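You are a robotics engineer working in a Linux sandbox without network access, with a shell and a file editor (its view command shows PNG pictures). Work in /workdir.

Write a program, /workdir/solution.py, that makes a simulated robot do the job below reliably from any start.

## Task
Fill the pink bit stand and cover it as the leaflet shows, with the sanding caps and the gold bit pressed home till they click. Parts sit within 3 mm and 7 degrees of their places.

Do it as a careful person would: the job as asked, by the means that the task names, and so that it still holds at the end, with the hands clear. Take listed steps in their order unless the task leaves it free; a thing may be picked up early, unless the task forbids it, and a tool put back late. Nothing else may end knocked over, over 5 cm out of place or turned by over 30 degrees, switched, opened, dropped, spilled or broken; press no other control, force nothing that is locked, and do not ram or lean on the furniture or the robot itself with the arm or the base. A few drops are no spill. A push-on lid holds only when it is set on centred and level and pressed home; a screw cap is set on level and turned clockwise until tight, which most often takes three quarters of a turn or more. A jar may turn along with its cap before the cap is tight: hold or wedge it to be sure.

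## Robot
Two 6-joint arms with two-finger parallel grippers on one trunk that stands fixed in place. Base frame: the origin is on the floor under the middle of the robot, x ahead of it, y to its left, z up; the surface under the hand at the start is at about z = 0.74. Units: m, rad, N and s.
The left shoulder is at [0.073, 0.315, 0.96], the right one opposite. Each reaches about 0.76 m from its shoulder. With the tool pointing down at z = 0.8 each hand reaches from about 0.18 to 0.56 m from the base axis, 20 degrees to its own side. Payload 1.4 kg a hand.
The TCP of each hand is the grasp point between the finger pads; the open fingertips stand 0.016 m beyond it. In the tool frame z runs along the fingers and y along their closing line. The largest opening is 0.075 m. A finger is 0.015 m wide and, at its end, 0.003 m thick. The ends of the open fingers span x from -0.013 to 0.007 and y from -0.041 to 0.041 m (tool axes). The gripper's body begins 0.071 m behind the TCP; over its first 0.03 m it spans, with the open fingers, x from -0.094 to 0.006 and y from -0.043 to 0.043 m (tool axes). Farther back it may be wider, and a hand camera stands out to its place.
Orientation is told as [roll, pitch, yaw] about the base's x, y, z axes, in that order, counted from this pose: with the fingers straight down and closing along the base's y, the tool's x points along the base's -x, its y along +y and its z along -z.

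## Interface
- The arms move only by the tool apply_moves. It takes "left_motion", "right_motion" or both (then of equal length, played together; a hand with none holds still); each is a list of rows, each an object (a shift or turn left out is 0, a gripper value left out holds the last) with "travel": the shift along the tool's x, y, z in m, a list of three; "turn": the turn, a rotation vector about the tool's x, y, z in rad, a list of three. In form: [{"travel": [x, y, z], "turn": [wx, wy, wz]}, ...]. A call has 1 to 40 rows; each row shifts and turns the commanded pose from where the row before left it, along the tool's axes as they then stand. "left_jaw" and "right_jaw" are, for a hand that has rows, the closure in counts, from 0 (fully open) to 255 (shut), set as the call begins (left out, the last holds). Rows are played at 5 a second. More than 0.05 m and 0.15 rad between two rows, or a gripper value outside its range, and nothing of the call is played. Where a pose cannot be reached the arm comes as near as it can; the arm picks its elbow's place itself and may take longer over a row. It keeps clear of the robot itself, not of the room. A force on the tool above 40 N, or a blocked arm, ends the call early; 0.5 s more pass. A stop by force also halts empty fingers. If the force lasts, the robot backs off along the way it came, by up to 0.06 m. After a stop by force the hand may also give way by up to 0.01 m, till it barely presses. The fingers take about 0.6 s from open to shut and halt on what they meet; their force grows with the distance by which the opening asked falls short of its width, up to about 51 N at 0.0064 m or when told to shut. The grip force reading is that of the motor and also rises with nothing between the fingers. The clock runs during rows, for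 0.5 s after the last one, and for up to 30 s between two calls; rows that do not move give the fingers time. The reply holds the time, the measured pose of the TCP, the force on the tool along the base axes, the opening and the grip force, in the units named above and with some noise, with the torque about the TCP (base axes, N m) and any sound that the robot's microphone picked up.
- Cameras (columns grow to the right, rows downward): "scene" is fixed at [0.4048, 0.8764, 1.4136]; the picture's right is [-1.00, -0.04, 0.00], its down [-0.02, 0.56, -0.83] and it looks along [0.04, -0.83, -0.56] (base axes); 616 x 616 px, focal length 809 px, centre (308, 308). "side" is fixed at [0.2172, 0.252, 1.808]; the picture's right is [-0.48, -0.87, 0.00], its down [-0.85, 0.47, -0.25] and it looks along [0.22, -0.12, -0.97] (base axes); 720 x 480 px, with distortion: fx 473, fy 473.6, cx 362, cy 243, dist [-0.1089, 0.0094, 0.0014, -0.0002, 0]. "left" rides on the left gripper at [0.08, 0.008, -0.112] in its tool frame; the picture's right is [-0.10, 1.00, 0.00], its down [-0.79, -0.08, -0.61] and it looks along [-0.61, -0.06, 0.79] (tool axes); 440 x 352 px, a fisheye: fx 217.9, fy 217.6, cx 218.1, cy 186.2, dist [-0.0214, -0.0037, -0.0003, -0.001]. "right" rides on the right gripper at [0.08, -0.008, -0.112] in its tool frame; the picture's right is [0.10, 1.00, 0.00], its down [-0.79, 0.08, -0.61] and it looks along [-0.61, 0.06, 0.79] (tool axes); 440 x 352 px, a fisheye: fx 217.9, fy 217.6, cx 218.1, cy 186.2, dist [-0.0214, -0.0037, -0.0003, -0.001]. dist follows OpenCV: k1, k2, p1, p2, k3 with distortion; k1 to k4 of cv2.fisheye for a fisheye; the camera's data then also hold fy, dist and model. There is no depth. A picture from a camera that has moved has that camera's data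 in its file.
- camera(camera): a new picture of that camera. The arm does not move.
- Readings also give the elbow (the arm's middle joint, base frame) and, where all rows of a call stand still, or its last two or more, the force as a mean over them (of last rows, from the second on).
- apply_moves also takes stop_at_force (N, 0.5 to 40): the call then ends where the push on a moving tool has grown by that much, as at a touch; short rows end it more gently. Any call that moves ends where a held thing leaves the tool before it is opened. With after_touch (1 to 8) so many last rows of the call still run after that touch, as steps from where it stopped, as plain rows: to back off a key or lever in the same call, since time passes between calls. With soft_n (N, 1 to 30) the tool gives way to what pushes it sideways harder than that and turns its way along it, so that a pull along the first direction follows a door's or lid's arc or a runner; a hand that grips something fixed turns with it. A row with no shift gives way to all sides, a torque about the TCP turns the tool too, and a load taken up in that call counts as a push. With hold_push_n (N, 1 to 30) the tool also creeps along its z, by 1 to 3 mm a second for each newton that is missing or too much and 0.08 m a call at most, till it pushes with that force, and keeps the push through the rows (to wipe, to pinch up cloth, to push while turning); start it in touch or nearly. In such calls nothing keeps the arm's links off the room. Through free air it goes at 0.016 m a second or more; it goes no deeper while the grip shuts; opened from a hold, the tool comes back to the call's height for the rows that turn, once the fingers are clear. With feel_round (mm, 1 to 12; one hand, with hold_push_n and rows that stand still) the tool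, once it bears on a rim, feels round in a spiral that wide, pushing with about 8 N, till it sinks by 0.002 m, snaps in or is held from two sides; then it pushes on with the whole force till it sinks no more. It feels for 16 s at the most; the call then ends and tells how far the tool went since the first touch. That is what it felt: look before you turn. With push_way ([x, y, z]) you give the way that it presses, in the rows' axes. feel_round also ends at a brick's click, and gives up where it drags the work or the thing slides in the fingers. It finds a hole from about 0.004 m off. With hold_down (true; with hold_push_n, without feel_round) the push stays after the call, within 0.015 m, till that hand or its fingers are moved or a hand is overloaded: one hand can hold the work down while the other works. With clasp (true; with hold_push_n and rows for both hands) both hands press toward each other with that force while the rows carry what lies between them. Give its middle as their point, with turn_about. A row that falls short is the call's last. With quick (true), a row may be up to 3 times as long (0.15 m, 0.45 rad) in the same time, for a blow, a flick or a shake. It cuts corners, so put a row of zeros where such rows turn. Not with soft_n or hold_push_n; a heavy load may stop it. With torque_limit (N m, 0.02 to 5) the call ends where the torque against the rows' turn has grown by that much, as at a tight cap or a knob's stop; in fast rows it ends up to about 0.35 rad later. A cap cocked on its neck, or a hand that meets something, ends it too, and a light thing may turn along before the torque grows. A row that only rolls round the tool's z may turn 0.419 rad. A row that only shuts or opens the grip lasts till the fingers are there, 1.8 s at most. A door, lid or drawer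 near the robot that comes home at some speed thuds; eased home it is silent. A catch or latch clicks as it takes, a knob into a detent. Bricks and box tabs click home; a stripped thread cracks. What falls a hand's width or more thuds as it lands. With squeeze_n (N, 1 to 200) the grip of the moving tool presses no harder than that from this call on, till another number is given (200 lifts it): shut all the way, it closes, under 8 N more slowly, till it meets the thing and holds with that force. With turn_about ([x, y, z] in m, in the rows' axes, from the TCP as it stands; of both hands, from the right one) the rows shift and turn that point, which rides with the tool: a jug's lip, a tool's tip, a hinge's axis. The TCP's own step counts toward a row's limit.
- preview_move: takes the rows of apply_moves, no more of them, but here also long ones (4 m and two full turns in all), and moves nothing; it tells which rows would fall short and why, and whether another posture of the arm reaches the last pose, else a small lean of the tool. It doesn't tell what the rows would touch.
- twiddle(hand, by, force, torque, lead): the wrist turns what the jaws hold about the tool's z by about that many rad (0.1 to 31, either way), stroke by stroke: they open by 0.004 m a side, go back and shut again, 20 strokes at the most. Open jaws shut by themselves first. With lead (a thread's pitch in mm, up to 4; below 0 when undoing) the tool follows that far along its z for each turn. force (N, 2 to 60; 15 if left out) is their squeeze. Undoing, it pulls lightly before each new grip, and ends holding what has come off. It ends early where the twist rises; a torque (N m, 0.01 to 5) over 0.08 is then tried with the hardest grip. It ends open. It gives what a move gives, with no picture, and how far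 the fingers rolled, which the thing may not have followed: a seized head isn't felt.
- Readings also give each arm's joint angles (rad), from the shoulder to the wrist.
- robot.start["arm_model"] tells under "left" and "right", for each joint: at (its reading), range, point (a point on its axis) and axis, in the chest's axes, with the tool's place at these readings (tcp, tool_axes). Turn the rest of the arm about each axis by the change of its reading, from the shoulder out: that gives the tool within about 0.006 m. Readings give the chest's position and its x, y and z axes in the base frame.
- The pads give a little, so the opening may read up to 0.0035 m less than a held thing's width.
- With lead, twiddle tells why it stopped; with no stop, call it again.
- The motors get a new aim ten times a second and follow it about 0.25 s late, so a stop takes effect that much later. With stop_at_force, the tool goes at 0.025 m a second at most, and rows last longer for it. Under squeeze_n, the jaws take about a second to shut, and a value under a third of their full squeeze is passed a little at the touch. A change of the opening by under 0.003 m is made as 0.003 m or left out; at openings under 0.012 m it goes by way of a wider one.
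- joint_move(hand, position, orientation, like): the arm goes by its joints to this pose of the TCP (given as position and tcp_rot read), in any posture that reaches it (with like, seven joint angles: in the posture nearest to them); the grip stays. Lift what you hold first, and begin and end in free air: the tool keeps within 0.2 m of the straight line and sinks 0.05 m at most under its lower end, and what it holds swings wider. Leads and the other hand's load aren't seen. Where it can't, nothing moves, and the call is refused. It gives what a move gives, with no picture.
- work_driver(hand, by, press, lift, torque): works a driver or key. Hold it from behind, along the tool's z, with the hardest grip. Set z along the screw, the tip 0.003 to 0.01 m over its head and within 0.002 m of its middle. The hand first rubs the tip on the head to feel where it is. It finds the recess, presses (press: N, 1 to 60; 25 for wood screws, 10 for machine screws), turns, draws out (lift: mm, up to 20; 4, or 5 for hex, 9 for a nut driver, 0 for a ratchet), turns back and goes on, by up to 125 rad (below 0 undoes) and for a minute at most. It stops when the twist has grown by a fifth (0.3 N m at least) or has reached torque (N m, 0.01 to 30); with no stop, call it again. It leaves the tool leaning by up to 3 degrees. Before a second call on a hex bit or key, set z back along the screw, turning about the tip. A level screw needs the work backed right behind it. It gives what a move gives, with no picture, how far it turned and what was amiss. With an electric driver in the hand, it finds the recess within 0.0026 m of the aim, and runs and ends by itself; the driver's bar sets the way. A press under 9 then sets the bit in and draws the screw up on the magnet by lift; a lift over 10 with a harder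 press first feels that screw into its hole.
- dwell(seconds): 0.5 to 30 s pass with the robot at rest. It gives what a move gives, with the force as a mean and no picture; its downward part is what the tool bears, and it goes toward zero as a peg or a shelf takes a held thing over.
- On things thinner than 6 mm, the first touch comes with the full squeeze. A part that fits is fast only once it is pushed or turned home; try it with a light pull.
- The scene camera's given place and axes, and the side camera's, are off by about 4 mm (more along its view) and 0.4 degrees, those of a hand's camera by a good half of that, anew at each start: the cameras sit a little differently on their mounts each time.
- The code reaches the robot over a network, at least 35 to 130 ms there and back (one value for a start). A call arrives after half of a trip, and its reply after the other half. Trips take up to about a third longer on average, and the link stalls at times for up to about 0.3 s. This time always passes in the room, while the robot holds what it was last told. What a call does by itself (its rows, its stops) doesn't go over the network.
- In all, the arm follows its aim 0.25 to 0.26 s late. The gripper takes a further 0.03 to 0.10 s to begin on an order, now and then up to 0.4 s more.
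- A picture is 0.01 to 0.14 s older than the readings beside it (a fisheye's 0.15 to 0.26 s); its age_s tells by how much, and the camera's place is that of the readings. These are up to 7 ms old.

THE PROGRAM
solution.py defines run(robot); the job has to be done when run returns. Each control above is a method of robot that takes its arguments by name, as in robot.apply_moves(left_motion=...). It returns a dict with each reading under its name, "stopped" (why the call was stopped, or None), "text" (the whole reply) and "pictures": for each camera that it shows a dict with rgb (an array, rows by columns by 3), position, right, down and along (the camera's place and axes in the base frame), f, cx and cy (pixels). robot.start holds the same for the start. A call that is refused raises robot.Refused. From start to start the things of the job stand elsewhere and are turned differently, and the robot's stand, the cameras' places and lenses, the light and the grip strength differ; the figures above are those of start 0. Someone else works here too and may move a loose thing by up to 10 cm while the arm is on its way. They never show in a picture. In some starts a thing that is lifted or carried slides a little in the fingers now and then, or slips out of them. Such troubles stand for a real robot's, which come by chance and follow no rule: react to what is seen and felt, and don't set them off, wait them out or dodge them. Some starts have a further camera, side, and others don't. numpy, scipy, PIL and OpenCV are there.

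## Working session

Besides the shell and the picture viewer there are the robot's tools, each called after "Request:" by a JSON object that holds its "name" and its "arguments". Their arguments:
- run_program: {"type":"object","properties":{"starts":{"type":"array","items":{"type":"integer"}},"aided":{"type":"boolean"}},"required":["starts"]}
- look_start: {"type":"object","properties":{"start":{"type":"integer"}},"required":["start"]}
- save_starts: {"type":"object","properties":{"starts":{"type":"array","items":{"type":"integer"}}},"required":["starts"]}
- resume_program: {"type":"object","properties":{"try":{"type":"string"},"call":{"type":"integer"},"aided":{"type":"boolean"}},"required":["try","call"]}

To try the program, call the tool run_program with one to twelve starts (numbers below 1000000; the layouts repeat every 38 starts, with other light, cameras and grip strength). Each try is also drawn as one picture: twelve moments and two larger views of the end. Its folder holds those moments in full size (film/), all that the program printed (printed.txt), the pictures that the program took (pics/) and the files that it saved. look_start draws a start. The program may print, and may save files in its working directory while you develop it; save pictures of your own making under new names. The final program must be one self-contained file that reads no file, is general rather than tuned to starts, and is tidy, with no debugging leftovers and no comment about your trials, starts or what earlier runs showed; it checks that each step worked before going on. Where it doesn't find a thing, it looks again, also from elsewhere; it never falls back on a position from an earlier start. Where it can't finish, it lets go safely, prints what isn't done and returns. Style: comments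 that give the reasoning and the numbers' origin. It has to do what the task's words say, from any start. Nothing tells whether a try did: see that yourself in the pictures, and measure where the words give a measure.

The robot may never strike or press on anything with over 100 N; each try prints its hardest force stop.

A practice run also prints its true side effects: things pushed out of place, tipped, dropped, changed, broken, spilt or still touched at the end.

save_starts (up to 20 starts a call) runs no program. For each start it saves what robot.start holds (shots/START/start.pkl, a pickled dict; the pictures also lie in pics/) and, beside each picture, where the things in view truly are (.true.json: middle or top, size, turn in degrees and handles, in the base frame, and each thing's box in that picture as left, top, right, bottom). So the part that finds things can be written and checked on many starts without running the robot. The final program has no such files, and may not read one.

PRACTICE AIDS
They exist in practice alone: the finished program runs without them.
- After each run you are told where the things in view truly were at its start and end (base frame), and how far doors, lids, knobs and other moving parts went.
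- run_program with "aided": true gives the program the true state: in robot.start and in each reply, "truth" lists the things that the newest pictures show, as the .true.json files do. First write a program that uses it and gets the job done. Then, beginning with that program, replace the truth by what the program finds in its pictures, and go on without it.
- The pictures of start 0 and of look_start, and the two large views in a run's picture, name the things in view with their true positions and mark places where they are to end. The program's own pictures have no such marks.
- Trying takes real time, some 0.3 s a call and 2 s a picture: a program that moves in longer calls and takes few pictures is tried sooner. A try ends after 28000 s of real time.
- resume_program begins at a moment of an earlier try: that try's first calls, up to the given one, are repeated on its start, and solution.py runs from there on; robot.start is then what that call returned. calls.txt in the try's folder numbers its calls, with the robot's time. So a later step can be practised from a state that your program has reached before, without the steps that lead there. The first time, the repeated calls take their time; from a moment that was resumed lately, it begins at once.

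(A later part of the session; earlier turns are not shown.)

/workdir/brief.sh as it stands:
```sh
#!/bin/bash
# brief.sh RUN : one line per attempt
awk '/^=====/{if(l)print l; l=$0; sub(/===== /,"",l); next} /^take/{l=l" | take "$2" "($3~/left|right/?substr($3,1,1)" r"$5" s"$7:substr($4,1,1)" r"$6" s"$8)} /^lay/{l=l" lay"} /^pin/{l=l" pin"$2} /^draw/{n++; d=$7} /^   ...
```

```bash
cd /workdir && cat src/j_scene.py
```

```text
from i_gauge import *


# ---------------------------------------------------------------- what is where

LANDMARK_BOXES = {"tray": TRAY_BOXES, "stand": STAND_BOXES + [CUP_BOX], "plate": [PLATE_BOX, HOLDER_BOX],
                  "cover": [COVER_BOX, KNOB_BOX]}
LEAFLET = Box((-0.006, -0.228, -0.1), (0.3, 0.228, 0.31), None, frame(rot(EY * 32 * DEG)))
# The robot keeps its hands off its own plinth and shoulders; this is that reach, plus 15 mm.
OWN_BODY = [Box((-1, -0.46, 0), (0.195, 0.46, 0.885)), Box((-1, -0.38, 0), (0.12, 0.38, 1.3))]
# Until a thing is found, the hands keep out of all the room in which it may be. The tops are 30 mm
# over the things', as the arms are not yet learnt then.
UNSEEN = {"tray": Box((0.3, -0.1, 0), (0.8, 0.6, 0.82)), "stand": Box((0.3, -0.4, 0), (0.8, 0.3, 0.82)),
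          "plate": Box((0.45, -0.5, 0), (0.8, -0.05, 0.88)), "cover": Box((0.3, -0.55, 0), (0.8, -0.05, 0.85))}
FAR_SIDE = Box((0, -0.7, -0.1), (0.3, 0.7, 0.4), None, flat_frame(0.615, 0, 0) @ LEAFLET.M)
FAIR_FIT = 0.3                     # true parts score some 0.6 to 1, shadows and prints less


def best_pose(part, patches, seed, starts):
    """Fit a part from a wide search and from some likely poses; then try it the other way round."""
    tries = [Fit(part, patches, centre, axis, 1.5 * MM, 0.2) for centre, axis in starts]
    if seed is not None:
        tries.append(Fit(part, patches, seed, UP, 3 * MM, 2))
    best = max(tries, key=lambda fit: fit.score)
    flipped = Fit(part, patches, best.centre, -best.axis, 1.5 * MM, 0.25)
    return max(best, flipped, key=lambda fit: fit.score)


def find_parts(views, boxes, parts, low, high, taken, ghosts):
    """Poses for parts of one colour between two corners, as {part: fit}. taken are balls that other
    parts fill; ghosts are places where the fingers found nothing."""
    colour = parts[0].colour
    seeds = [p.centre for p in parts if p.centre is not None]
    peaks = colour_peaks(views, boxes, colour, low, high, 9 if colour == "mandrel" else len(parts) + 2)
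    for score, peak in peaks:
        if score > 0.3 * peaks[0][0] and all(norm(peak - seed) > 7 * MM for seed in seeds):
            seeds.append(peak)
    places = []
    for seed in seeds:
        patches, fits = Patches(views, seed, colour, boxes, taken), {}
        for part in sorted(parts, key=lambda p: "medium" not in p.name):
            # Standing on end is so narrow a niche that a wide search may pass it by.
            starts = [(seed, UP)] + [(f.centre, f.axis) for f in fits.values()][:1]
            starts += [(p.centre, p.axis) for p in parts if p.centre is seed]
            fits[part] = fit = best_pose(part, patches, seed if part.is_cap or not fits else None, starts)
            fit.merit -= 0.12 * sum(norm(fit.centre - ghost) < 8 * MM for ghost in ghosts)
            if fit.merit < FAIR_FIT - 0.12:
                break
        places.append(fits)
    kept = []
    for fits in sorted(places, key=lambda fits: -max(f.merit for f in fits.values())):
        best = max(fits.values(), key=lambda f: f.merit)
        if best.merit > FAIR_FIT and np.all(norm(taken[:, :3] - best.centre) > taken[:, 3] + 2 * MM):
            kept.append(fits)
            taken = np.r_[taken, [np.r_[best.centre, 6 * MM]]]
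    merit = np.array([[fits[p].merit if p in fits else 0 for fits in kept] for p in parts]).reshape(len(parts), -1)
    merit[merit < FAIR_FIT - 0.05] = 0
    return {parts[i]: kept[j][parts[i]] for i, j in zip(*linear_sum_assignment(-merit)) if merit[i, j] > 0}


def nose_edges(top, eye):
    """The handpiece's nose: its rim and its hole, the foot and the sides of its neck, and the cone below."""
    toward, ring = unit((eye - top) * (1, 1, 0)), circle(16)
    rings = ((5.8, 0, ring), (3.1, 0, ring[::2]), (5.8, 14, ring[ring @ toward > 0.3]))
    edges = [Edges(top + (r * c - depth * UP) * MM, cross(UP, c), c, LIGHT) for r, depth, c in rings]
    for side in (cross(UP, toward), cross(toward, UP)):
        for a, b in ((5.8 * side - 2 * UP, 5.8 * side - 13 * UP), (7 * side - 15 * UP, 9 * side - 26 * UP)):
            edges.append(Edges(top + np.linspace(a, b, 6) * MM, unit(b - a), side, LIGHT))
    return Edges.join(edges)


def nose_scores(view, top, shifts):
    """How well the nose shows when shifted: 0.15 to 0.45 where it is, and under 0.1 elsewhere. The steel
    mirrors the room, so an edge counts whichever side is darker; the top face is of one even grey."""
    image = cv2.GaussianBlur(np.log(view.rgb + 20), (0, 0), 0.7)
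    moved = (view.project(top + shifts) - view.project(top[None]))[:, None]
    uv, normal = nose_edges(top, view.eye).in_picture(view)
    over, along = (norm(view.read(uv + moved + 0.8 * way, image) - view.read(uv + moved - 0.8 * way, image))
                   for way in (normal, normal[:, ::-1] * (1, -1)))
    face = view.read(view.project(top + 4.5 * MM * circle(12)) + moved, image)
    uneven = np.minimum(norm(face - np.median(face, 1, keepdims=True)), 0.3).mean(1)
    return np.mean((over - along) / (over + along + 0.08) * view.shows(uv + moved), 1) - uneven


def find_collet(views, guess, reach):
    """The middle of the handpiece's top, or None. Its height is known twice as well as the rest, which
    settles what a single view leaves open."""
    if not views:
        return None
    axes = np.array(across(unit(guess - views[0].eye)))
    axes = np.linalg.solve(axes * (4, 4, 1) @ axes.T, axes * (4, 4, 1))
    found = guess
    for step, half in ((0.6 * MM, reach), (0.2 * MM, 0.8 * MM)):
        steps = np.arange(-half, half + step / 2, step)
        heights = steps[np.abs(steps) < 3 * MM] if len(views) > 1 else 0
        shifts = np.stack(np.meshgrid(steps, steps, heights), -1).reshape(-1, 3)
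        shifts = shifts if len(views) > 1 else shifts[:, :2] @ axes
        scores = np.mean([nose_scores(view, found, shifts) for view in views], 0)
        found = found + shifts[np.argmax(scores - ((found + shifts - guess) / (0.04, 0.04, 0.02)) ** 2 @ np.ones(3))]
    DEV.log("collet", len(views), round(scores.max(), 2), (found - guess) / MM)  #DEV
    return found if scores.max() > 0.11 else None


CLOSE, WIDE = (0.15, 0.18, 0.22), (0.25, 0.29, 0.33)       # distances to look from
SPOTS = grid([0.3, 0.45, 0.6], np.arange(-0.45, 0.5, 0.18), TABLE + 0.01).reshape(-1, 3)     # views that span the table
USUAL = {"tray": (0.48, 0.2), "stand": (0.47, 0), "plate": (0.54, -0.28), "cover": (0.48, -0.3)}   # where to look first
HAZE = Box((0.33, -0.7, 0), (0.9, 0.7, TABLE + 0.025))     # a hand that only looks stays over whatever may lie there


class Scene:
    """What is known of the things on the table, and the looking that keeps it true."""

    def __init__(self, rig):
        self.rig, self.tracker, self.parts = rig, rig.tracker, make_parts()
        self.seats = {}                    # for each part that is in its place, its frame in the stand's
        self.loads = dict.fromkeys(HANDS, NO_LOAD)
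        self.ghosts = []
        self.leaflet = FAR_SIDE
        self.surveyed = None               # where the tray was when all round it was last looked over
        self.marks = ("stand",)            # the landmarks that tell where the stand is

    def boxes(self, *but):
        return [box.at(self.tracker.body(name)) for name in self.tracker.anchor if name not in but
                for box in LANDMARK_BOXES[name]]

    def balls(self, *but):
        return np.concatenate([NO_LOAD] + [p.balls() for p in self.parts.values()
                                           if p.centre is not None and p not in but])

    def fixed(self, *but):
        boxes = self.boxes(*but)
        unseen = [box for name, box in UNSEEN.items() if name not in self.tracker.anchor or
                  name == "tray" and self.surveyed is None]
        return Room(boxes + unseen + OWN_BODY + [self.leaflet], map(box_balls, boxes))

    def loose(self, *but):
        return Room([], [self.balls(*but)])

    def room(self, *but):
        return Room(self.fixed(*but).boxes, [self.balls(*but)])

    def stow(self, hand):
        """Park a hand. If the other is in its way, that one goes first."""
        def park(hand):
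            if gap(self.rig.pose(hand), PARKED[hand])[0] > 0.04:
                self.rig.travel(hand, PARKED[hand], self.room(), self.loads[hand])

        if not attempt(park, hand):
            park(OTHER[hand])
            park(hand)

    def look(self, hand, marks=("tray", "stand")):
        covers = [ball_cloud(balls) for p in self.parts.values() if p.centre is not None
                  for balls in np.split(p.balls(), [4] if p.is_bit else [])]       # head and shank apart
        covers += [carry(self.rig.pose(h), ball_cloud(load)) for h, load in self.loads.items() if 0 < len(load) < 20]
        view = self.rig.look(hand, marks, covers)
        for name, seat in self.seats.items():
            self.parts[name].put(self.tracker.body("stand") @ seat)
        if "plate" in view.marks and self.parts["handpiece"].last is None and "handpiece" not in self.seats:
            self.parts["handpiece"].put(self.tracker.body("plate") @ frame(None, HOLDER))
        DEV.view(view, self)  #DEV
        return view

    def sight_tray(self, hand, guess):
        """The tray's frame while it is pulled at, and whether it showed. It need not lie flat then, so
        nothing is learnt from it."""
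        view = self.look(hand, ())
        local = view.seen_from(guess)
        edges = tray_edges(local.eye)
        if local.shows(local.project(edges.point)).sum() >= 25:
            for spread in (0.5 * IN_HAND, 2 * IN_HAND):
                match = Match(local, edges, np.diag(spread ** 2))
                DEV.log("   tray share", match.share, match.support)  #DEV
                if match.share > 0.33:
                    return view.pose @ match.seen, True
        return guess, False

    def scan(self, target, count, distances=CLOSE, marks=("tray", "stand"), hand=None, steep=52 * DEG, jaw=0.004):
        """Pictures of a point from some clear, near and unlike places."""
        rig = self.rig
        hand = hand or ("left" if target[1] > 0 else "right")
        if not len(self.loads[OTHER[hand]]):
            self.stow(OTHER[hand])
        room = self.room()
        room.boxes.append(HAZE)
        poses, sight = rig.viewpoints(hand, target, room, distances)
        if not len(poses):
            poses, sight = rig.viewpoints(hand, target, room, WIDE)
        if not len(poses):
            return []
        lines = target - sight[:, None] * np.geomspace(0.08, 0.6, 10)[:, None]
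        hidden = np.any(self.room("cover").near(target, 0.2).distance(lines) < MM, 1)
        way, postures = unit(sight), rig.arms[hand].angles(poses)
        worth = (-1.2 * np.log(norm(sight)) - 0.7 * hidden - 0.7 * np.abs(np.arcsin(-way[:, 2]) - steep)
                 + 0.15 * RANDOM.random(len(poses)))
        views, novelty = [], np.ones(len(poses))
        for _ in range(count + 3):
            i = np.argmax(worth + 1.3 * novelty - 0.08 * np.abs(postures - rig.q[hand]).max(1))
            novelty = np.minimum(novelty, angle(way, way[i]))
            if attempt(rig.travel, hand, poses[i], room, NO_LOAD, jaw):
                views.append(self.look(hand, marks))
            if len(views) == count:
                break
        return views

    def spots(self, near):
        return SPOTS[np.argsort(norm(SPOTS[:, :2] - near[:2]))]

    def find_landmark(self, name, hand=None, **options):
        """Two pictures of a landmark from afar, at first where it was or usually is, then anywhere."""
        first = self.tracker.body(name)[:3, 3] if name in self.tracker.anchor else np.r_[USUAL[name], TABLE]
        marks = [m for m in LANDMARKS if m == name or m in ("tray", *self.marks) and m in self.tracker.anchor]
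        for spot in [first, first, *self.spots(first)]:
            views = self.scan(spot, 2, WIDE, marks, hand if spot is first else None, 60 * DEG, **options)
            if any(name in view.marks for view in views):
                return views
        raise Setback("the " + name + " is not to be seen")

    def survey(self):
        """Find everything. The first pictures are taken with open jaws, which place the cameras."""
        for hand in HANDS:
            self.stow(hand)
        views = self.find_landmark("tray", "left", jaw=WIDE_OPEN) + self.find_landmark("stand", "left", jaw=WIDE_OPEN)
        others = [view for name in ("stand", "plate", "cover") for view in self.find_landmark(name, "right", jaw=WIDE_OPEN)]
        edge = find_leaflet(views + others)
        self.leaflet = FAR_SIDE if edge is None else LEAFLET.at(edge)
        self.survey_parts(views)

    def survey_parts(self, views=()):
        """The parts are in the tray or spilt round it."""
        middle = self.tracker.body("tray")[:3, 3] + UP * 0.015
        views = [*views, *self.scan(middle, 6, (0.18, 0.2, 0.23), hand="left")]
        self.update([view for view in views if "tray" in view.marks], middle, 0.19)
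        self.surveyed = self.tracker.body("tray")

    def update(self, views, centre, reach, wanted=None):
        """Take in what some views show within reach of a point. The rings have the bits' colours."""
        views = [view.without([carry(self.tracker.body("stand"), hole + 0.009 * circle(12))
                               for hole in HOLES.values()], 0) for view in views]
        boxes = self.boxes("cover")
        low, high = np.r_[centre[:2] - reach, TABLE + 3 * MM], np.r_[centre[:2] + reach, TABLE + 0.06]
        for colour in COLOURS[BACKGROUNDS:]:
            group = [p for p in self.parts.values() if p.colour == colour and p.name not in self.seats
                     and (p.centre is None or norm((p.centre - centre)[:2]) < reach - 0.01)]
            doubtful = [p for p in group if p.centre is None or p is wanted or not self.unmoved(p, views, boxes)]
            if doubtful:
                found = find_parts(views, boxes, group, low, high, self.balls(*group), self.ghosts)
                for part in group:
                    if part in found:
                        part.take_fit(found[part].centre, found[part].axis, boxes)
                        DEV.fit(part, found[part], self)  #DEV
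                    elif part.centre is not None:
                        DEV.log("lost", part.name)  #DEV
                        part.lose(part.centre)

    def unmoved(self, part, views, boxes):
        fit = Fit(part, Patches(views, part.centre, part.colour, boxes, NO_LOAD), part.centre, part.axis, MM, 0.05)
        return fit.visible < 0.4 or fit.merit > FAIR_FIT + 0.1 and norm(fit.centre - part.centre) < 2.5 * MM

    def locate(self, part):
        """Look afresh at a part and its neighbours; search the table if it is not where it was."""
        near = next(p for p in (part.centre, part.last, self.tracker.body("tray")[:3, 3]) if p is not None)
        for spot in [near, near, *self.spots(near)]:
            if part.centre is None:
                self.update(self.scan(spot, 4 if spot is near else 3, (0.2, 0.23, 0.26)), spot, 0.15)
            if part.centre is not None:
                views = self.scan(part.centre, 3)
                by_tray = part.axis[2] > 0.6 or norm(part.centre - self.tracker.body("tray")[:3, 3]) < 0.11
                if by_tray and not any("tray" in view.marks for view in views):
                    self.find_landmark("tray")
                self.update(views, part.centre, 0.06, part)
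            if not alike(self.surveyed, self.tracker.body("tray")):        # and so has what was in it
                self.survey_parts()
                continue
            if part.centre is not None:
                return
        raise Setback("the " + part.name + " is not to be found")

    def locate_collet(self, mark, top, hand="right"):
        """The middle of the handpiece's top, which is near a point in a landmark's frame."""
        marks = self.marks if mark == "stand" else ("tray", "stand", "plate")
        for again in (False, True):
            if again:
                self.find_landmark(mark, hand)
            views = self.scan(carry(self.tracker.body(mark), top), 3, CLOSE, marks, hand, 45 * DEG)
            found = find_collet(views, carry(self.tracker.body(mark), top), 9 * MM)
            if found is not None:
                return found
        raise Setback("the handpiece's top is not to be seen")

    def recheck(self, part, hand):
        """From over a part, just before the hand goes down: by how much it lies off, as this hand sees it."""
        view = self.look(hand)
        if part.colour not in PALETTE:
            return np.zeros(3)
        patches = Patches([view], part.centre, part.colour, self.boxes("cover"), NO_LOAD)
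        if not patches.views:
            return np.zeros(3)
        steps = np.arange(-4, 4.1, 0.4) * MM
        shifts = grid(steps, steps, 0).reshape(-1, 3)
        head, _, visible = patches.judge(part, part.centre + shifts, np.tile(part.axis, (len(shifts), 1)))
        quality = head / (visible + 0.05) + 0.3
        i = np.argmax(quality - (norm(shifts) / (10 * MM)) ** 2)
        DEV.log("recheck", round(quality[i], 2), round(visible[i] / patches.weight[0], 2), shifts[i] / MM, view.marks)  #DEV
        if visible[i] < 0.6 * patches.weight[0]:
            return np.zeros(3)
        if quality[i] < 0.12:
            raise Setback("the " + part.name + " is no longer where it was")
        return 0.7 * shifts[i] * (quality[i] > FAIR_FIT)

    def seat_error(self, part, seat, views, within):
        """How far a part is from a seat in the stand (its frame there), or None if it is not about."""
        goal = self.tracker.body("stand") @ seat
        centre, boxes = carry(goal, UP * part.middle), self.boxes("cover")
        patches = Patches(views, centre, part.colour, boxes, NO_LOAD)
        fit = max((Fit(part, patches, centre + UP * h, UP, 0.3 * within, 0.06) for h in (0, 5 * MM)), key=lambda f: f.score)
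        DEV.log("seat", part.name, round(fit.merit, 2), round(fit.quality, 2), round(fit.visible, 2), (fit.centre - centre) / MM, round(angle(fit.axis, UP) / DEG))  #DEV
        if fit.quality > FAIR_FIT and norm((fit.centre - centre)[:2]) < within and fit.axis[2] > 0.9:
            return fit.centre - centre
```

```bash
cd /workdir && for s in 12 3 23; do echo "#### $s"; ./brief.sh 044_start$s; done
```

```text
#### 12
 !no clear way for the right hand !no clear way for the right hand !no clear way for the right hand !no clear way for the right hand !no clear way for the right hand !no clear way for the right hand !no clear way for the right hand !no clear way for the right hand !no clear way for the right hand !no clear way for the right hand !no clear way for the right hand !no clear way for the right hand !no clear way for the right hand !no clear way for the right hand !no clear way for the right hand !no clear way for the right hand !no clear way for the right hand !no clear way for the right hand !no clear way for the right hand !no clear way for the right hand !no clear way for the right hand !no clear way for the right hand !no clear way for the right hand !no clear way for the right hand !no clear way for the right hand !no clear way for the right hand !no clear way for the right hand !no clear way for the right hand !no clear way for the right hand !no clear way for the right hand !no clear way for the right hand !no clear way for the right hand !no clear way for the right hand !no clear way for the right hand !no clear way for the right hand !no clear way for the right hand
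green 1 t 89.5 | take green l r0.01 s-1 draw34:-20.2 !left arm stopped: stopped in row 2 (left han !green has to be taken anew
orange 1 t 415.3 | take orange l r0.06 s-75 lay
green 2 t 523.3 | take green l r0.01 s-0 pin0.19 SLIP draw12:16.4 !left arm stopped: stopped in row 9 (left han !green has to be taken anew
orange 2 t 690.6 | take orange l r0.06 s53 !how the orange is held is not to be seen lay
blue 1 t 798.4 | take blue l r0.15 s59 p seat
orange 3 t 895.4 | take orange l r0.06 s52 !how the orange is held is not to be seen lay
orange 4 t 988.7 | take orange l r0.07 s54 !how the orange is held is not to be seen lay
green 3 t 1083.9 | take green l r0.02 s-1 pin0.18 draw157:27.8 p seat
orange 5 t 2705.5 | take orange l r0.07 s53 !how the orange is held is not to be seen lay
orange 6 t 2862.2 | take orange l r0.09 s58 !how the orange is held is not to be seen lay
orange 7 t 2969.2 | take orange l r0.07 s53 !how the orange is held is not to be seen lay
orange 8 t 3075.0 | take orange l r0.07 s55 !how the orange is held is not to be seen lay
orange 9 t 3182.6 | take orange l r0.06 s53 !how the orange is held is not to be seen lay
yellow 1 t 3288.5 | take yellow l r0.01 s10 p p seat
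white 1 t 3395.2 | take white l r0.01 s2 p p p p p p p p p p p p AGAIN p seat
pink 1 t 3615.0 | take pink r r0.03 s-90 lay
pink 2 t 3844.6 | take pink r r0.07 s52 !fingers do not get round the pink
pink 3 t 3872.1 | take pink r r0.14 s60 !pink cannot be put in as it is held lay
pink 4 t 3950.7 | take pink r r0.06 s49 !fingers did not close on the pink
pink 5 t 3986.4 | take pink r r0.12 s60 !fingers did not close on the pink
pink 6 t 4020.2 | take pink r r0.03 s-90 lay
pink 7 t 4069.0 | take pink r r0.06 s50 !right arm stopped: stopped in row 2 (right h
pink 8 t 4093.3 | take pink r r0.07 s-33 p p p seat seat !pink is not in its place
pink 9 t 4195.5 !DEV CAP
#### 3
orange 1 t 86.9 | take orange l r0.01 s0 pin0.14 SLIP draw3:1.8 !left arm stopped: stopped in row 23 (left ha !orange has to be taken anew
blue 1 t 182.9 | take blue l r0.01 s11 p seat
orange 2 t 305.7 | take orange l r0.02 s-6 pin0.14 SLIP draw11:22.2 !left arm stopped: stopped in row 3 (left han !it slipped out of the fingers
green 1 t 461.6 | take green l r0.01 s-5 p p seat
orange 3 t 559.2 | take orange l r0.03 s-11 pin0.15 draw17:30.8 !how the orange is held is not to be seen lay
orange 4 t 909.8 !right arm stopped: out of reach !orange is not to be found
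orange 5 t 1237.6 !orange is not to be found
orange 6 t 1589.3 !orange is not to be found
orange 7 t 1918.6 !orange is not to be found
orange 8 t 2256.2 !orange is not to be found
orange 9 t 2584.6 !orange is not to be found
pink 1 t 2921.6 | take pink l r0.02 s20 p seat
yellow 1 t 2980.7 | take yellow l r0.08 s-73 lay
yellow 2 t 3018.2 | take yellow l r0.05 s49 p seat
white 1 t 3083.4 | take white l r0.07 s53 p seat
small mandrel 1 t 3144.2 | take small l r0.02 s19 p seat
medium mandrel 1 t 3211.3 | take medium l r0.01 s20 !left arm stopped: stopped in row 1 (left han p p seat
large mandrel 1 t 3287.3 | take large l r0.18 s59 p seat
medium cap 1 t 3349.8 | take medium l r0.06 s29 p seat CLICK seat
large cap 1 t 3434.4 | take large r r0.03 s24 p p seat CLICK seat
small cap 1 t 3536.2 | take small l r0.06 s-75 lay
small cap 2 t 3579.1 | take small l r0.12 s54 !small cap cannot be put in as it is held lay
small cap 3 t 3632.5 | take small l r0.12 s54 p seat CLICK seat
red 1 t 3722.4 | take red r r0.02 s25 p p seat
purple 1 t 3796.9 | take purple l r0.03 s-91 lay
purple 2 t 3841.9 | take purple l r0.07 s54 p seat
cover 1 t 3907.1
handpiece 1 t 3994.3 | take handpiece r r0.01 s30 p
gold 1 t 4052.9 | take gold r r0.02 s30 p CLICK seat
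#### 23
orange 1 t 83.9 | take orange l r0.01 s10 p seat
blue 1 t 166.1 | take blue l r0.07 s-72 lay
blue 2 t 208.4 | take blue l r0.07 s53 p p p p p p seat
green 1 t 310.6 | take green l r0.09 s60 p seat
white 1 t 380.7 | take white l r0.02 s35 p p seat
yellow 1 t 455.7 | take yellow r r0.05 s-58 lay
yellow 2 t 501.9 | take yellow r r0.06 s55 p seat
pink 1 t 571.0 | take pink l r0.18 s73 lay
pink 2 t 617.9 | take pink l r0.07 s54 p seat
small mandrel 1 t 684.8 | take small l r0.02 s15 p seat
medium mandrel 1 t 744.4 | take medium l r0.07 s106 lay
medium mandrel 2 t 784.9 | take medium l r0.09 s57 p seat
large mandrel 1 t 850.5 | take large r r0.21 s174 !fingers did not close on the large mandrel
large mandrel 2 t 1219.0 !no way to take the large mandrel
large mandrel 3 t 1236.0 | take large r r0.45 s128 !large mandrel is no longer where it was
large mandrel 4 t 1445.0 !large mandrel is not to be found
large mandrel 5 t 1898.7 | take large l r0.09 s77 !fingers did not close on the large mandrel
large mandrel 6 t 2087.5 | take large r r0.21 s91 !fingers did not close on the large mandrel
large mandrel 7 t 2254.8 | take large r r0.10 s60 !large mandrel is no longer where it was
large mandrel 8 t 2457.7 | take large r r0.56 s-114 !large mandrel is no longer where it was
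large mandrel 9 t 2541.0 !large mandrel is not to be found
small cap 1 t 3022.1 | take small l r0.04 s15 p p seat CLICK seat
medium cap 1 t 3122.3 | take medium l r0.17 s159 lay
medium cap 2 t 3168.8 | take medium l r0.07 s54 p seat CLICK seat
red 1 t 3263.8 | take red r r0.03 s35 p p seat
purple 1 t 3343.5 | take purple l r0.10 s61 p p p seat
cover 1 t 3428.2
handpiece 1 t 3518.9 | take handpiece r r0.02 s35 p
gold 1 t 3579.6 | take gold r r0.02 s35 p CLICK seat
```

```bash
cd /workdir && cat src/i_gauge.py src/h_plan.py
```

```text
from h_plan import *


# ---------------------------------------------------------------- a part in the fingers
# The pads centre a part between them, but where it sits along and across them, and at what slant,
# only a look from the side tells. One hand shows it to the other over the bare end of the table.

GAUGE_POINT = np.array([0.29, 0, 0.92])
# The fingers' side view (mm, x and z in the tool's frame), a mean over many such pictures.
STRAIGHT_SIDE = np.array([(6.5, 8), (6.5, -30)]) * MM
FLARE_SIDE = np.array([(-14.0, 6), (-16, 4), (-23, -4), (-30, -12), (-37.6, -20)]) * MM
STEEL = unit([-1, 0, 1])           # metal may be darker or brighter than the wood, but is never as red


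def gauge_poses(arms, hand, room):
    """Poses of the hand that shows and the hand that looks, whose camera sights along the closing line.
    Of some places those come first at which it has bare wood behind the part."""
    side = 1 if hand == "left" else -1
    showing = placed(tool_axes(0, 35 * DEG, -side * 50 * DEG), GAUGE_POINT, (0.008, 0, 0.014))
    back = showing[:3, 1] * np.sign(showing[2, 1])
    looking = placed(tool_axes(-side * 30 * DEG, -32 * DEG, side * 35 * DEG), GAUGE_POINT + 0.125 * back,
                     arms[OTHER[hand]].true_mount[:3, 3])
    shifts = grid([0, -0.012], np.arange(-0.12, 0.13, 0.04), 0).reshape(-1, 3)
    sight = GAUGE_POINT + shifts[:, None] - np.arange(0.1, 0.3, 0.02)[:, None] * back
    worth = np.minimum(room.distance(sight).min(1), 0.07) - 0.1 * norm(shifts)
    return [(shifted(showing, shift), shifted(looking, shift)) for shift in shifts[np.argsort(-worth)[:3]]]


def finger_sides(eye, opening):
    """Outline of both fingers from the side: at each height, the outermost of their four edges. The
    weights see the wood behind them, but hardly the grey ribs on them."""
    edges = []
    for corners, outward in ((STRAIGHT_SIDE, EX), (FLARE_SIDE, -EX)):
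        z = np.linspace(corners[0, 1], corners[-1, 1], 21)
        x, y = np.interp(-z, -corners[:, 1], corners[:, 0]), opening / 2 + np.interp(z, FINGER_Z, FINGER_THICK)
        four = np.array([np.stack([x, v + 0 * z, z], 1) for v in (-y, -opening / 2, opening / 2, y)])
        tangent = unit(np.gradient(four[1], axis=0))
        normal = unit(cross(tangent, four[1] - eye))
        normal *= np.sign(normal @ outward)[:, None]
        outermost = np.sum(unit(four - eye) * normal, -1).argmax(0)
        edges.append(Edges(four[outermost, np.arange(len(z))], tangent, normal, unit([-1, 0, 0.6])))
    return Edges(*Edges.join(edges).fields()[:4])


def part_sides(part, eye):
    """Outline of a part (in its own frame, as is the eye) that is seen from the side, against wood."""
    sideways = unit(cross(UP, eye))
    nearward = cross(sideways, UP)
    steel = part.heights < part.profile[0, 0]
    colour = np.array(PALETTE[part.colour], float)
    weight = np.where(steel[:, None], STEEL, tint(colour, WOOD) if part.colour == "gold" else unit(colour - WOOD))
    slope = np.gradient(part.radii, part.heights)
    even = np.abs(slope) < 0.7
    edges = [Edges(part.heights[:, None] * UP + side * part.radii[:, None] * sideways,
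                   unit(UP + side * slope[:, None] * sideways), side * sideways, weight).only(even) for side in (-1, 1)]
    # Of the foot's circle the half shows that lies outermost as the eye sees it.
    c = np.linspace(-0.6, 0.6, 9)[:, None]
    foot = part.radii[0] * (c * sideways - np.sign(eye[2]) * np.sqrt(1 - c * c) * -nearward)
    return Edges.join([Edges(*Edges.join(edges).fields()[:4]), Edges(foot, sideways, -UP, weight[0])])


def side_view(view, tool, opening):
    """The other hand's picture less the fingers, with its pose in their frame; None if they are not found."""
    view = view.seen_from(tool)
    fingers = finger_sides(view.eye, opening)
    shift, _ = best_shift(view, fingers, 36)
    middle = fingers.point.mean(0)
    first = view.rays(view.project(middle) + shift) * norm(middle - view.eye) + view.eye - middle
    spread = np.diag([5 * MM, 3 * MM, 5 * MM, 0.012, 0.03, 0.012]) ** 2
    motion, _, agreeing = register(view, fingers, spread, np.r_[first, 0, 0, 0], 5)
    if agreeing.mean() < 0.55:
        return None
    view = view.seen_from(motion).without(hand_clouds(np.eye(4), opening)[:4], 2)
    view.shared = {}
    return view


def rounding(view, cap, held):
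    """By how much the corners of the end that is taken for a cap's foot are cut off: under 1 mm of
    blur at the square open end, over 1.6 mm at the closed one."""
    local = view.seen_from(held)
    cells = grid(np.arange(-2.5 * MM, 4 * MM, 0.1 * MM), np.linspace(-1, 1, 161) * (cap.radius + 2 * MM), 0)
    uv = local.project(cells[..., :1] * UP + cells[..., 1:2] * unit(cross(UP, local.eye)))
    green = local.read(uv, how=cv2.INTER_CUBIC)[..., 1]
    inside = cells[green <= (np.median(green[0]) + np.median(green[-15:, 40:-40])) / 2] @ np.array([1, 1j, 0])
    # How far it reaches to one side, a corner, the end, a corner and the other side, for some slants.
    reach = (inside[:, None, None] / np.exp(1j * DEG * (np.arange(-12, 13)[:, None] + np.arange(90, 271, 45)))).real
    return np.min(reach.max(0) @ np.array([0.354, -0.5, 0.707, -0.5, 0.354]))


def gauge(view, part, expected):
    """How much of a held part's outline is found in a side view, and its frame in the tool's frame.
    It may have slid, swung about the middle of the grip, or been taken the other way round."""
    flip = frame(rot(EY * np.pi), UP * 2 * part.middle)
    pivot, tries = np.array([0, 0, 0.008]), []
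    for start, doubt in [(expected, 0)] + [(expected @ flip, 20)] * part.is_bit:
        for swing in np.arange(-42, 43, 3) * DEG:
            M = frame(rot(EY * swing), pivot) @ frame(None, -pivot) @ start
            local = view.seen_from(M)
            shift, votes = best_shift(local, part_sides(part, local.eye), 14)
            ray = view.rays(view.project(M[:3, 3]) + shift)
            tries.append((votes - 6 * abs(swing) - doubt, frame(M[:3, :3], view.eye - ray * view.eye[1] / ray[1])))
    M = max(tries, key=lambda t: t[0])[1]
    local = view.seen_from(M)
    edges = part_sides(part, local.eye)
    in_plane = np.kron(np.eye(2), M[:3, :3].T) * [1.5 * MM, 1e-5, 1.5 * MM, 1e-4, 0.06, 1e-4]
    motion, _, agreeing = register(local, edges, in_plane @ in_plane.T, reach=5)
    seen, M = local.shows(local.project(carry(motion, edges.point))).sum(), M @ motion
    return agreeing.sum() / (seen + 3), M @ flip if part.is_cap and rounding(view, part, M) > 1.3 * MM else M
from g_parts import *


# ---------------------------------------------------------------- planning a grasp
# Each way to do a step gets a risk, a rough chance of trouble, and the least risky is taken.
# A bit that lies flat can be carried straight to its hole only if it happens to point the right
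# way: the hand has to lean back by 35 degrees to take it and forward by 55 to stand it up. Any other
# is first laid out on the bare end of the table, pointing that way.

SPINS = np.arange(0, 360, 10) * DEG
SLANTS = np.arange(-35, 66, 5) * DEG       # those at which a hand can hold a part upright
THUMB = np.array([0.0018, 0, TIP])         # the middle of the shut fingertips
LET_GO = 6 * MM                            # the jaws open by this much to release a part


class Plan:
    """A hand at a pose, open by so much, round a part of that width whose frame in the tool's is held."""

    def __init__(self, risk=np.inf, hand=None, pose=None, opening=None, held=None, width=None):
        self.risk, self.hand, self.pose, self.opening, self.held, self.width = risk, hand, pose, opening, held, width
        self.wedged, self.pin = False, None        # for a wedged bit, how the other hand holds the tray


def held_frames(slant, skew, height, x, depth):
    """Frames of a part in the tool's. slant is the angle from the fingers' direction to its foot, toward
    the camera, and skew its angle to the pads; the point at that height of its axis is at (x, 0, depth)."""
    M = spin(1, slant + np.pi) @ spin(0, skew)
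    M[..., :3, 3] = np.stack(np.broadcast_arrays(x, 0, depth), -1) - np.asarray(height)[..., None] * M[..., :3, 2]
    return M


def slant_of(held):
    return np.arctan2(-held[..., 0, 2], -held[..., 2, 2])


def nearness(clearance):
    """Risk of passing a thing this closely, when place and motion are each good to a millimetre."""
    return np.where(clearance > 0, 0.25 * np.exp(-np.maximum(clearance, 0) / (1.4 * MM)), 0.25 - clearance / (12 * MM))


def pose_risks(arm, poses, opening, fixed, loose, lifts=(0,)):
    """Risk of having a hand in each pose, and at some heights over it, among things that give way
    and things that do not. What cannot be done at all has a risk over 1, which grows with the fault."""
    opening = np.broadcast_to(opening, len(poses))
    height = height_of_hand(poses, opening)
    risk = 0.15 * nearness(height) + np.maximum(-height, 0) / (3 * MM) + 8 * np.maximum(poses[:, 2, 2] + 0.42, 0)
    hopeful = risk < 3
    risk[~hopeful] += 2
    at = np.flatnonzero(hopeful)
    raised = np.repeat(poses[None, at], len(lifts), 0)
    raised[..., 2, 3] += np.array(lifts)[:, None]
    free = leeway(arm.angles(raised[::max(len(lifts) - 1, 1)], 1)).min(0)
    risk[at] += 0.04 * np.exp(-np.maximum(free, 0) / 0.15) + 10 * np.clip(0.07 - free, 0, 0.2)
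    at, raised = at[free > -0.1], raised[:, free > -0.1]
    hard, soft = (room.clearance(raised.reshape(-1, 4, 4), np.tile(opening[at], len(lifts)), 0.008)
                  .reshape(len(lifts), -1).min(0) for room in (fixed, loose))
    risk[at] += 0.7 * nearness(hard) + np.maximum(-hard, 0) / (4 * MM) + nearness(soft)
    return risk


def way_down(part):
    """Heights over a grasp or a goal at which the hand is checked; from the last it is clear of the part."""
    return np.array([0, 0.15, 0.35, 0.65, 1]) * max(0.034, 0.65 * part.length)


def grip_risks(part, slant, skew, height, x, depth):
    """How surely the pads close on a part: (risk, its frame once they have squared it, its width)."""
    by_ends = np.abs(skew) > 55 * DEG
    held = held_frames(slant, np.sign(skew) * by_ends * np.pi / 2, height, x, depth)
    inside = within_pad(carry_all(held, part.heights[:, None] * UP))
    # The pads may meet what lies up to 1.5 mm outside them, and can count on what is as far inside.
    radius = np.where(inside > -1.5 * MM, part.radii, 0).max(1)
    inside = np.where(part.radii > radius[:, None] - 0.4 * MM, inside, -0.01)
    length, deepest = np.clip(inside / (1.5 * MM), 0, 1).sum(1), inside.max(1)
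    balls = part.balls(np.eye(4))
    fouled = (balls[:, 3] - finger_distance(carry_all(held, balls[:, :3]), 2 * radius[:, None] + MM)).max(1)
    by_sides = 0.2 * np.exp(-length / 3) + np.maximum(fouled, 0) / (4 * MM) + 0.03 * (radius < 2 * MM) + 0.22 * skew ** 2
    ends = within_pad(carry_all(held_frames(slant, skew, height, x, depth), np.outer([0, part.length], UP))).min(1)
    deepest = np.where(by_ends, ends, deepest)
    risk = np.where(by_ends, (0.04 if part.is_cap else 0.14) + 0.3 * (np.abs(skew) - np.pi / 2) ** 2, by_sides)
    risk += 0.35 * np.exp(-np.maximum(deepest, 0) / (1.3 * MM)) + np.maximum(-deepest, 0) / (3 * MM)
    held[by_ends, 1, 3] = -held[by_ends, 1, 2] * part.length / 2
    return risk, held, np.where(by_ends, part.length, 2 * radius)


def goal_plan(arm, goal, held, width, fixed, loose, lifts):
    """Poses and risks, for every turn about its axis, of bringing a part in some holds to its goal."""
    poses = goal @ spin(2, SPINS) @ inverse_all(held)[..., None, :, :]
    fixed, loose = fixed.near(goal[:3, 3], 0.3), loose.near(goal[:3, 3], 0.3)
    risks = pose_risks(arm, poses.reshape(-1, 4, 4), width + LET_GO, fixed, loose, lifts)
    return poses, risks.reshape(poses.shape[:-2])


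def goal_risks(arm, part, goal, fixed, loose):
    """What each slant risks at the goal. The more a hand leans, the more it slips sideways as it pushes."""
    held = held_frames(SLANTS, 0 * SLANTS, part.waist + 0 * SLANTS, 0, 0.011)
    risks = goal_plan(arm, goal, held, 2 * part.radius, fixed, loose, way_down(part)[::4])[1]
    return risks.min(1) + 0.04 * SLANTS ** 2


def laying_rise(slant):
    """The least angle at which a part held at this slant can be let go over the table."""
    middle = np.where(slant > 0, 100 * DEG, -80 * DEG)
    return np.maximum(np.abs(slant - middle) - 45 * DEG, 0)


def breed(risks_of, genes, low, high, scale):
    """The least risky genes within bounds: the best of each round have children that differ from them
    by less and less."""
    for k, size in enumerate(np.geomspace(1, 0.1, 9)):
        risks = risks_of(genes)
        order = np.argsort(risks)[:max(40 - 6 * k, 5)]
        shape = (170, len(scale))
        changes = size * scale * RANDOM.normal(size=shape) * (RANDOM.random(shape) < 0.6)
        genes = np.r_[genes[order], np.clip(np.resize(genes[order], shape) + changes, low, high)]
    return risks[order[0]], genes[:1]


def hopeful(arm, poses, most=600):
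    """Most poses drawn at random are plainly out of the question; these are the numbers of the best."""
    keep = np.flatnonzero((poses[:, 2, 2] < -0.42) & (height_of_hand(poses, 0.02) > -5 * MM))
    return keep[np.argsort(-np.minimum(leeway(arm.angles(poses[keep], 1)), 0.07), kind="stable")[:most]]


def best_grasp(arm, hand, part, onward, fixed, loose, tried, firm):
    """The least risky way for a hand to take a part. onward gives what each slant risks at the goal;
    with None the part is only to be laid down elsewhere. tried are poses that failed. For a firm pull
    the pads have to reach past the head's lower end, as it creeps out of them a little."""
    M = part.frame()
    fixed, loose = fixed.near(part.centre, 0.22), loose.near(part.centre, 0.22)

    def poses_of(genes):
        return M @ spin(2, genes[:, 5]) @ inverse_all(held_frames(*genes[:, :5].T))

    def risks_of(genes):
        slant, skew, poses = genes[:, 0], genes[:, 1], poses_of(genes)
        risk, held, width = grip_risks(part, *genes[:, :5].T)
        risk += pose_risks(arm, poses, np.minimum(width + genes[:, 6], WIDE_OPEN), fixed, loose, way_down(part))
        if onward is None:
            risk += 0.12 * laying_rise(slant_of(held)) * (np.abs(skew) < 55 * DEG)
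        else:                              # its foot has to stand out, and the head must not swing
            risk += np.interp(slant, SLANTS, onward) + (width < 3 * MM)
            risk += 0.1 * np.clip(1 + within_pad(held[:, :3, 3]) / (4 * MM), 0, 3)
        if firm:
            head = carry_all(held, np.outer(part.profile[0, 0] + np.array([1, 8]) * MM, UP))
            risk += 40 * np.maximum(4 * MM - within_pad(head).min(1), 0) + 0.1 * slant ** 2 + np.abs(skew)
        for pose in tried:
            risk += 0.1 * np.exp(-np.abs(poses - pose)[:, :3].reshape(len(poses), -1).sum(1) / 0.8)
        return risk

    # Genes: slant, skew, height, x, depth, turn about the part's axis, and what the jaws open beyond it.
    low = np.array([-4, -np.pi / 2, 2 * MM, -6 * MM, 3 * MM, -4, 4 * MM])
    high = np.array([4, np.pi / 2, part.length - 2 * MM, 5 * MM, 15.5 * MM, 4, 24 * MM])
    if onward is not None:
        low[:3] = SLANTS[0], 0, max(part.profile[0, 0] + 2 * MM, part.waist - 10 * MM)
        high[:3] = SLANTS[-1], 0, min(high[2], part.waist + 10 * MM)
    genes = RANDOM.uniform(low, high, (5000, 7))
    genes[:, 3:5] = RANDOM.uniform((-1 * MM, 10 * MM), (3 * MM, 14 * MM), (len(genes), 2))
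    if onward is None:
        genes[::3, 1] *= 0.2
        genes[1::3, 1:3] = np.c_[np.sign(genes[1::3, 1]) * np.pi / 2, 0 * genes[1::3, 1] + part.length / 2]
    genes = genes[hopeful(arm, poses_of(genes))]
    if not len(genes):
        return Plan()
    risk, best = breed(risks_of, genes, low, high, np.array([0.2, 0.2, 3 * MM, 1.5 * MM, 1.5 * MM, 0.2, 4 * MM]))
    _, held, width = grip_risks(part, *best[:, :5].T)
    return Plan(risk, hand, poses_of(best)[0], min(width[0] + best[0, 6], WIDE_OPEN), held[0], width[0])


def best_pin(arm, hand, tray, part, fixed, loose):
    """How shut fingertips can hold the tray down and leave the other hand room to pull at a part."""
    base, block = TRAY_BOXES
    bit = carry(inverse(tray), part.centre)[:2]
    puller = np.c_[part.centre - HAND_BALLS[:3, 2:3] * UP, HAND_BALLS[:3, 3]]

    def poses_of(genes):
        x, y, azimuth, tilt, roll = genes.T
        poses = placed(tool_axes(azimuth, tilt) @ spin(2, roll), carry(tray, np.c_[x, y, 0 * x]), THUMB)
        poses[:, 2, 3] += TRAY_TOP + 4 * MM - (carry_all(poses, SHUT_HAND[:12])[..., 2].min(1) - TABLE)
        return poses

    def risks_of(genes):
        poses, edges = poses_of(genes), np.array([base.low[:2], base.high[:2]])
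        # The tray would tip about the edge from which the fingertips have the worst lever against the pull.
        lever = ((genes[:, None, :2] - edges) / (bit - edges)).min((1, 2))
        q = arm.angles(poses, 1)
        crowded = np.maximum(0.012 - ball_gap(arm_balls(arm, q), puller), 0)
        return (pose_risks(arm, poses, 0, fixed, loose, (0, 0.008, 0.02, 0.04)) + 0.6 * (1 - lever) ** 2
                + 0.05 * genes[:, 3] ** 2 + 12 * crowded + 0.4 * np.maximum(0.3 - leeway(q), 0))

    # Genes: x and y on the tray, azimuth, tilt, and the roll about the fingers.
    ahead = bearing(hand, part.centre)
    low = np.r_[block.low[:2] + 10 * MM, ahead - 1.2, 0, -2]
    high = np.r_[block.high[:2] - 10 * MM, ahead + 1.2, 62 * DEG, 2]
    genes = RANDOM.uniform(low, high, (6000, 5))
    genes = genes[hopeful(arm, poses_of(genes))]
    if not len(genes):
        return Plan()
    risk, best = breed(risks_of, genes, low, high, np.array([8 * MM, 8 * MM, 0.15, 0.08, 0.2]))
    return Plan(risk, hand, poses_of(best)[0], 0)


def lying_frames(part, places, headings, rise):
    """Frames of a part with its middle over the places, rising by an angle, just clear of the table."""
    turns = spin(2, headings) @ spin(1, np.pi / 2 - rise)
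    middles = places + UP * (0.8 * MM - (part.skin @ turns[0, 2, :3]).min())
    return placed(np.tile(turns, (len(places), 1, 1)), np.repeat(middles, len(turns), 0), UP * part.middle)


def best_lay(arms, grasp, part, onward, fixed, loose):
    """Where to lay a held part so that a hand can take it leaning back: (plan, the part's frame).
    onward gives, by hand, what that risks at the goal."""
    side = 1 if grasp.hand == "left" else -1
    places = grid([0.27, 0.31, 0.35], side * np.arange(-0.1, 0.46, 0.05), TABLE).reshape(-1, 3)
    headings = np.arange(0, 360, 20) * DEG
    flat = lying_frames(part, places, headings, 0)
    leaning = flat @ inverse(held_frames(55 * DEG, 0, part.waist, 0, 0.0135))
    later = np.min([risk + pose_risks(arms[hand], leaning, 0.025, fixed, loose) for hand, risk in onward.items()], 0)
    # It should lie well apart from all else, so that it is easy to see and may roll a little.
    beads = carry_all(flat, part.balls(np.eye(4))[:, :3])
    later = np.minimum(later, 1) + 0.3 * np.exp(-np.minimum(fixed.distance(beads), loose.distance(beads)).min(1) / 0.025)
    order = np.argsort(later + 0.03 * RANDOM.random(len(later)))[:100]
    best, opening = (Plan(), None), min(grasp.width + LET_GO, WIDE_OPEN)
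    for rise in np.array([0, 25, -25, 50, -50]) * DEG:           # let go at an angle, it falls over by itself
        if 0.12 * abs(rise) + later[order].min() < best[0].risk:
            frames = lying_frames(part, places, headings, rise)[order]
            poses = (frames[:, None] @ spin(2, SPINS) @ inverse(grasp.held)).reshape(-1, 4, 4)
            drop = np.maximum(1.5 * MM - height_of_hand(poses, opening), 0)
            poses[:, 2, 3] += drop
            risks = pose_risks(arms[grasp.hand], poses, opening, fixed, loose) + drop / (80 * MM) + 0.12 * abs(rise)
            risks += np.repeat(later[order], len(SPINS))
            i = risks.argmin()
            if risks[i] < best[0].risk:
                best = Plan(risks[i], grasp.hand, poses[i], opening, grasp.held, grasp.width), frames[i // len(SPINS)]
    return best
```

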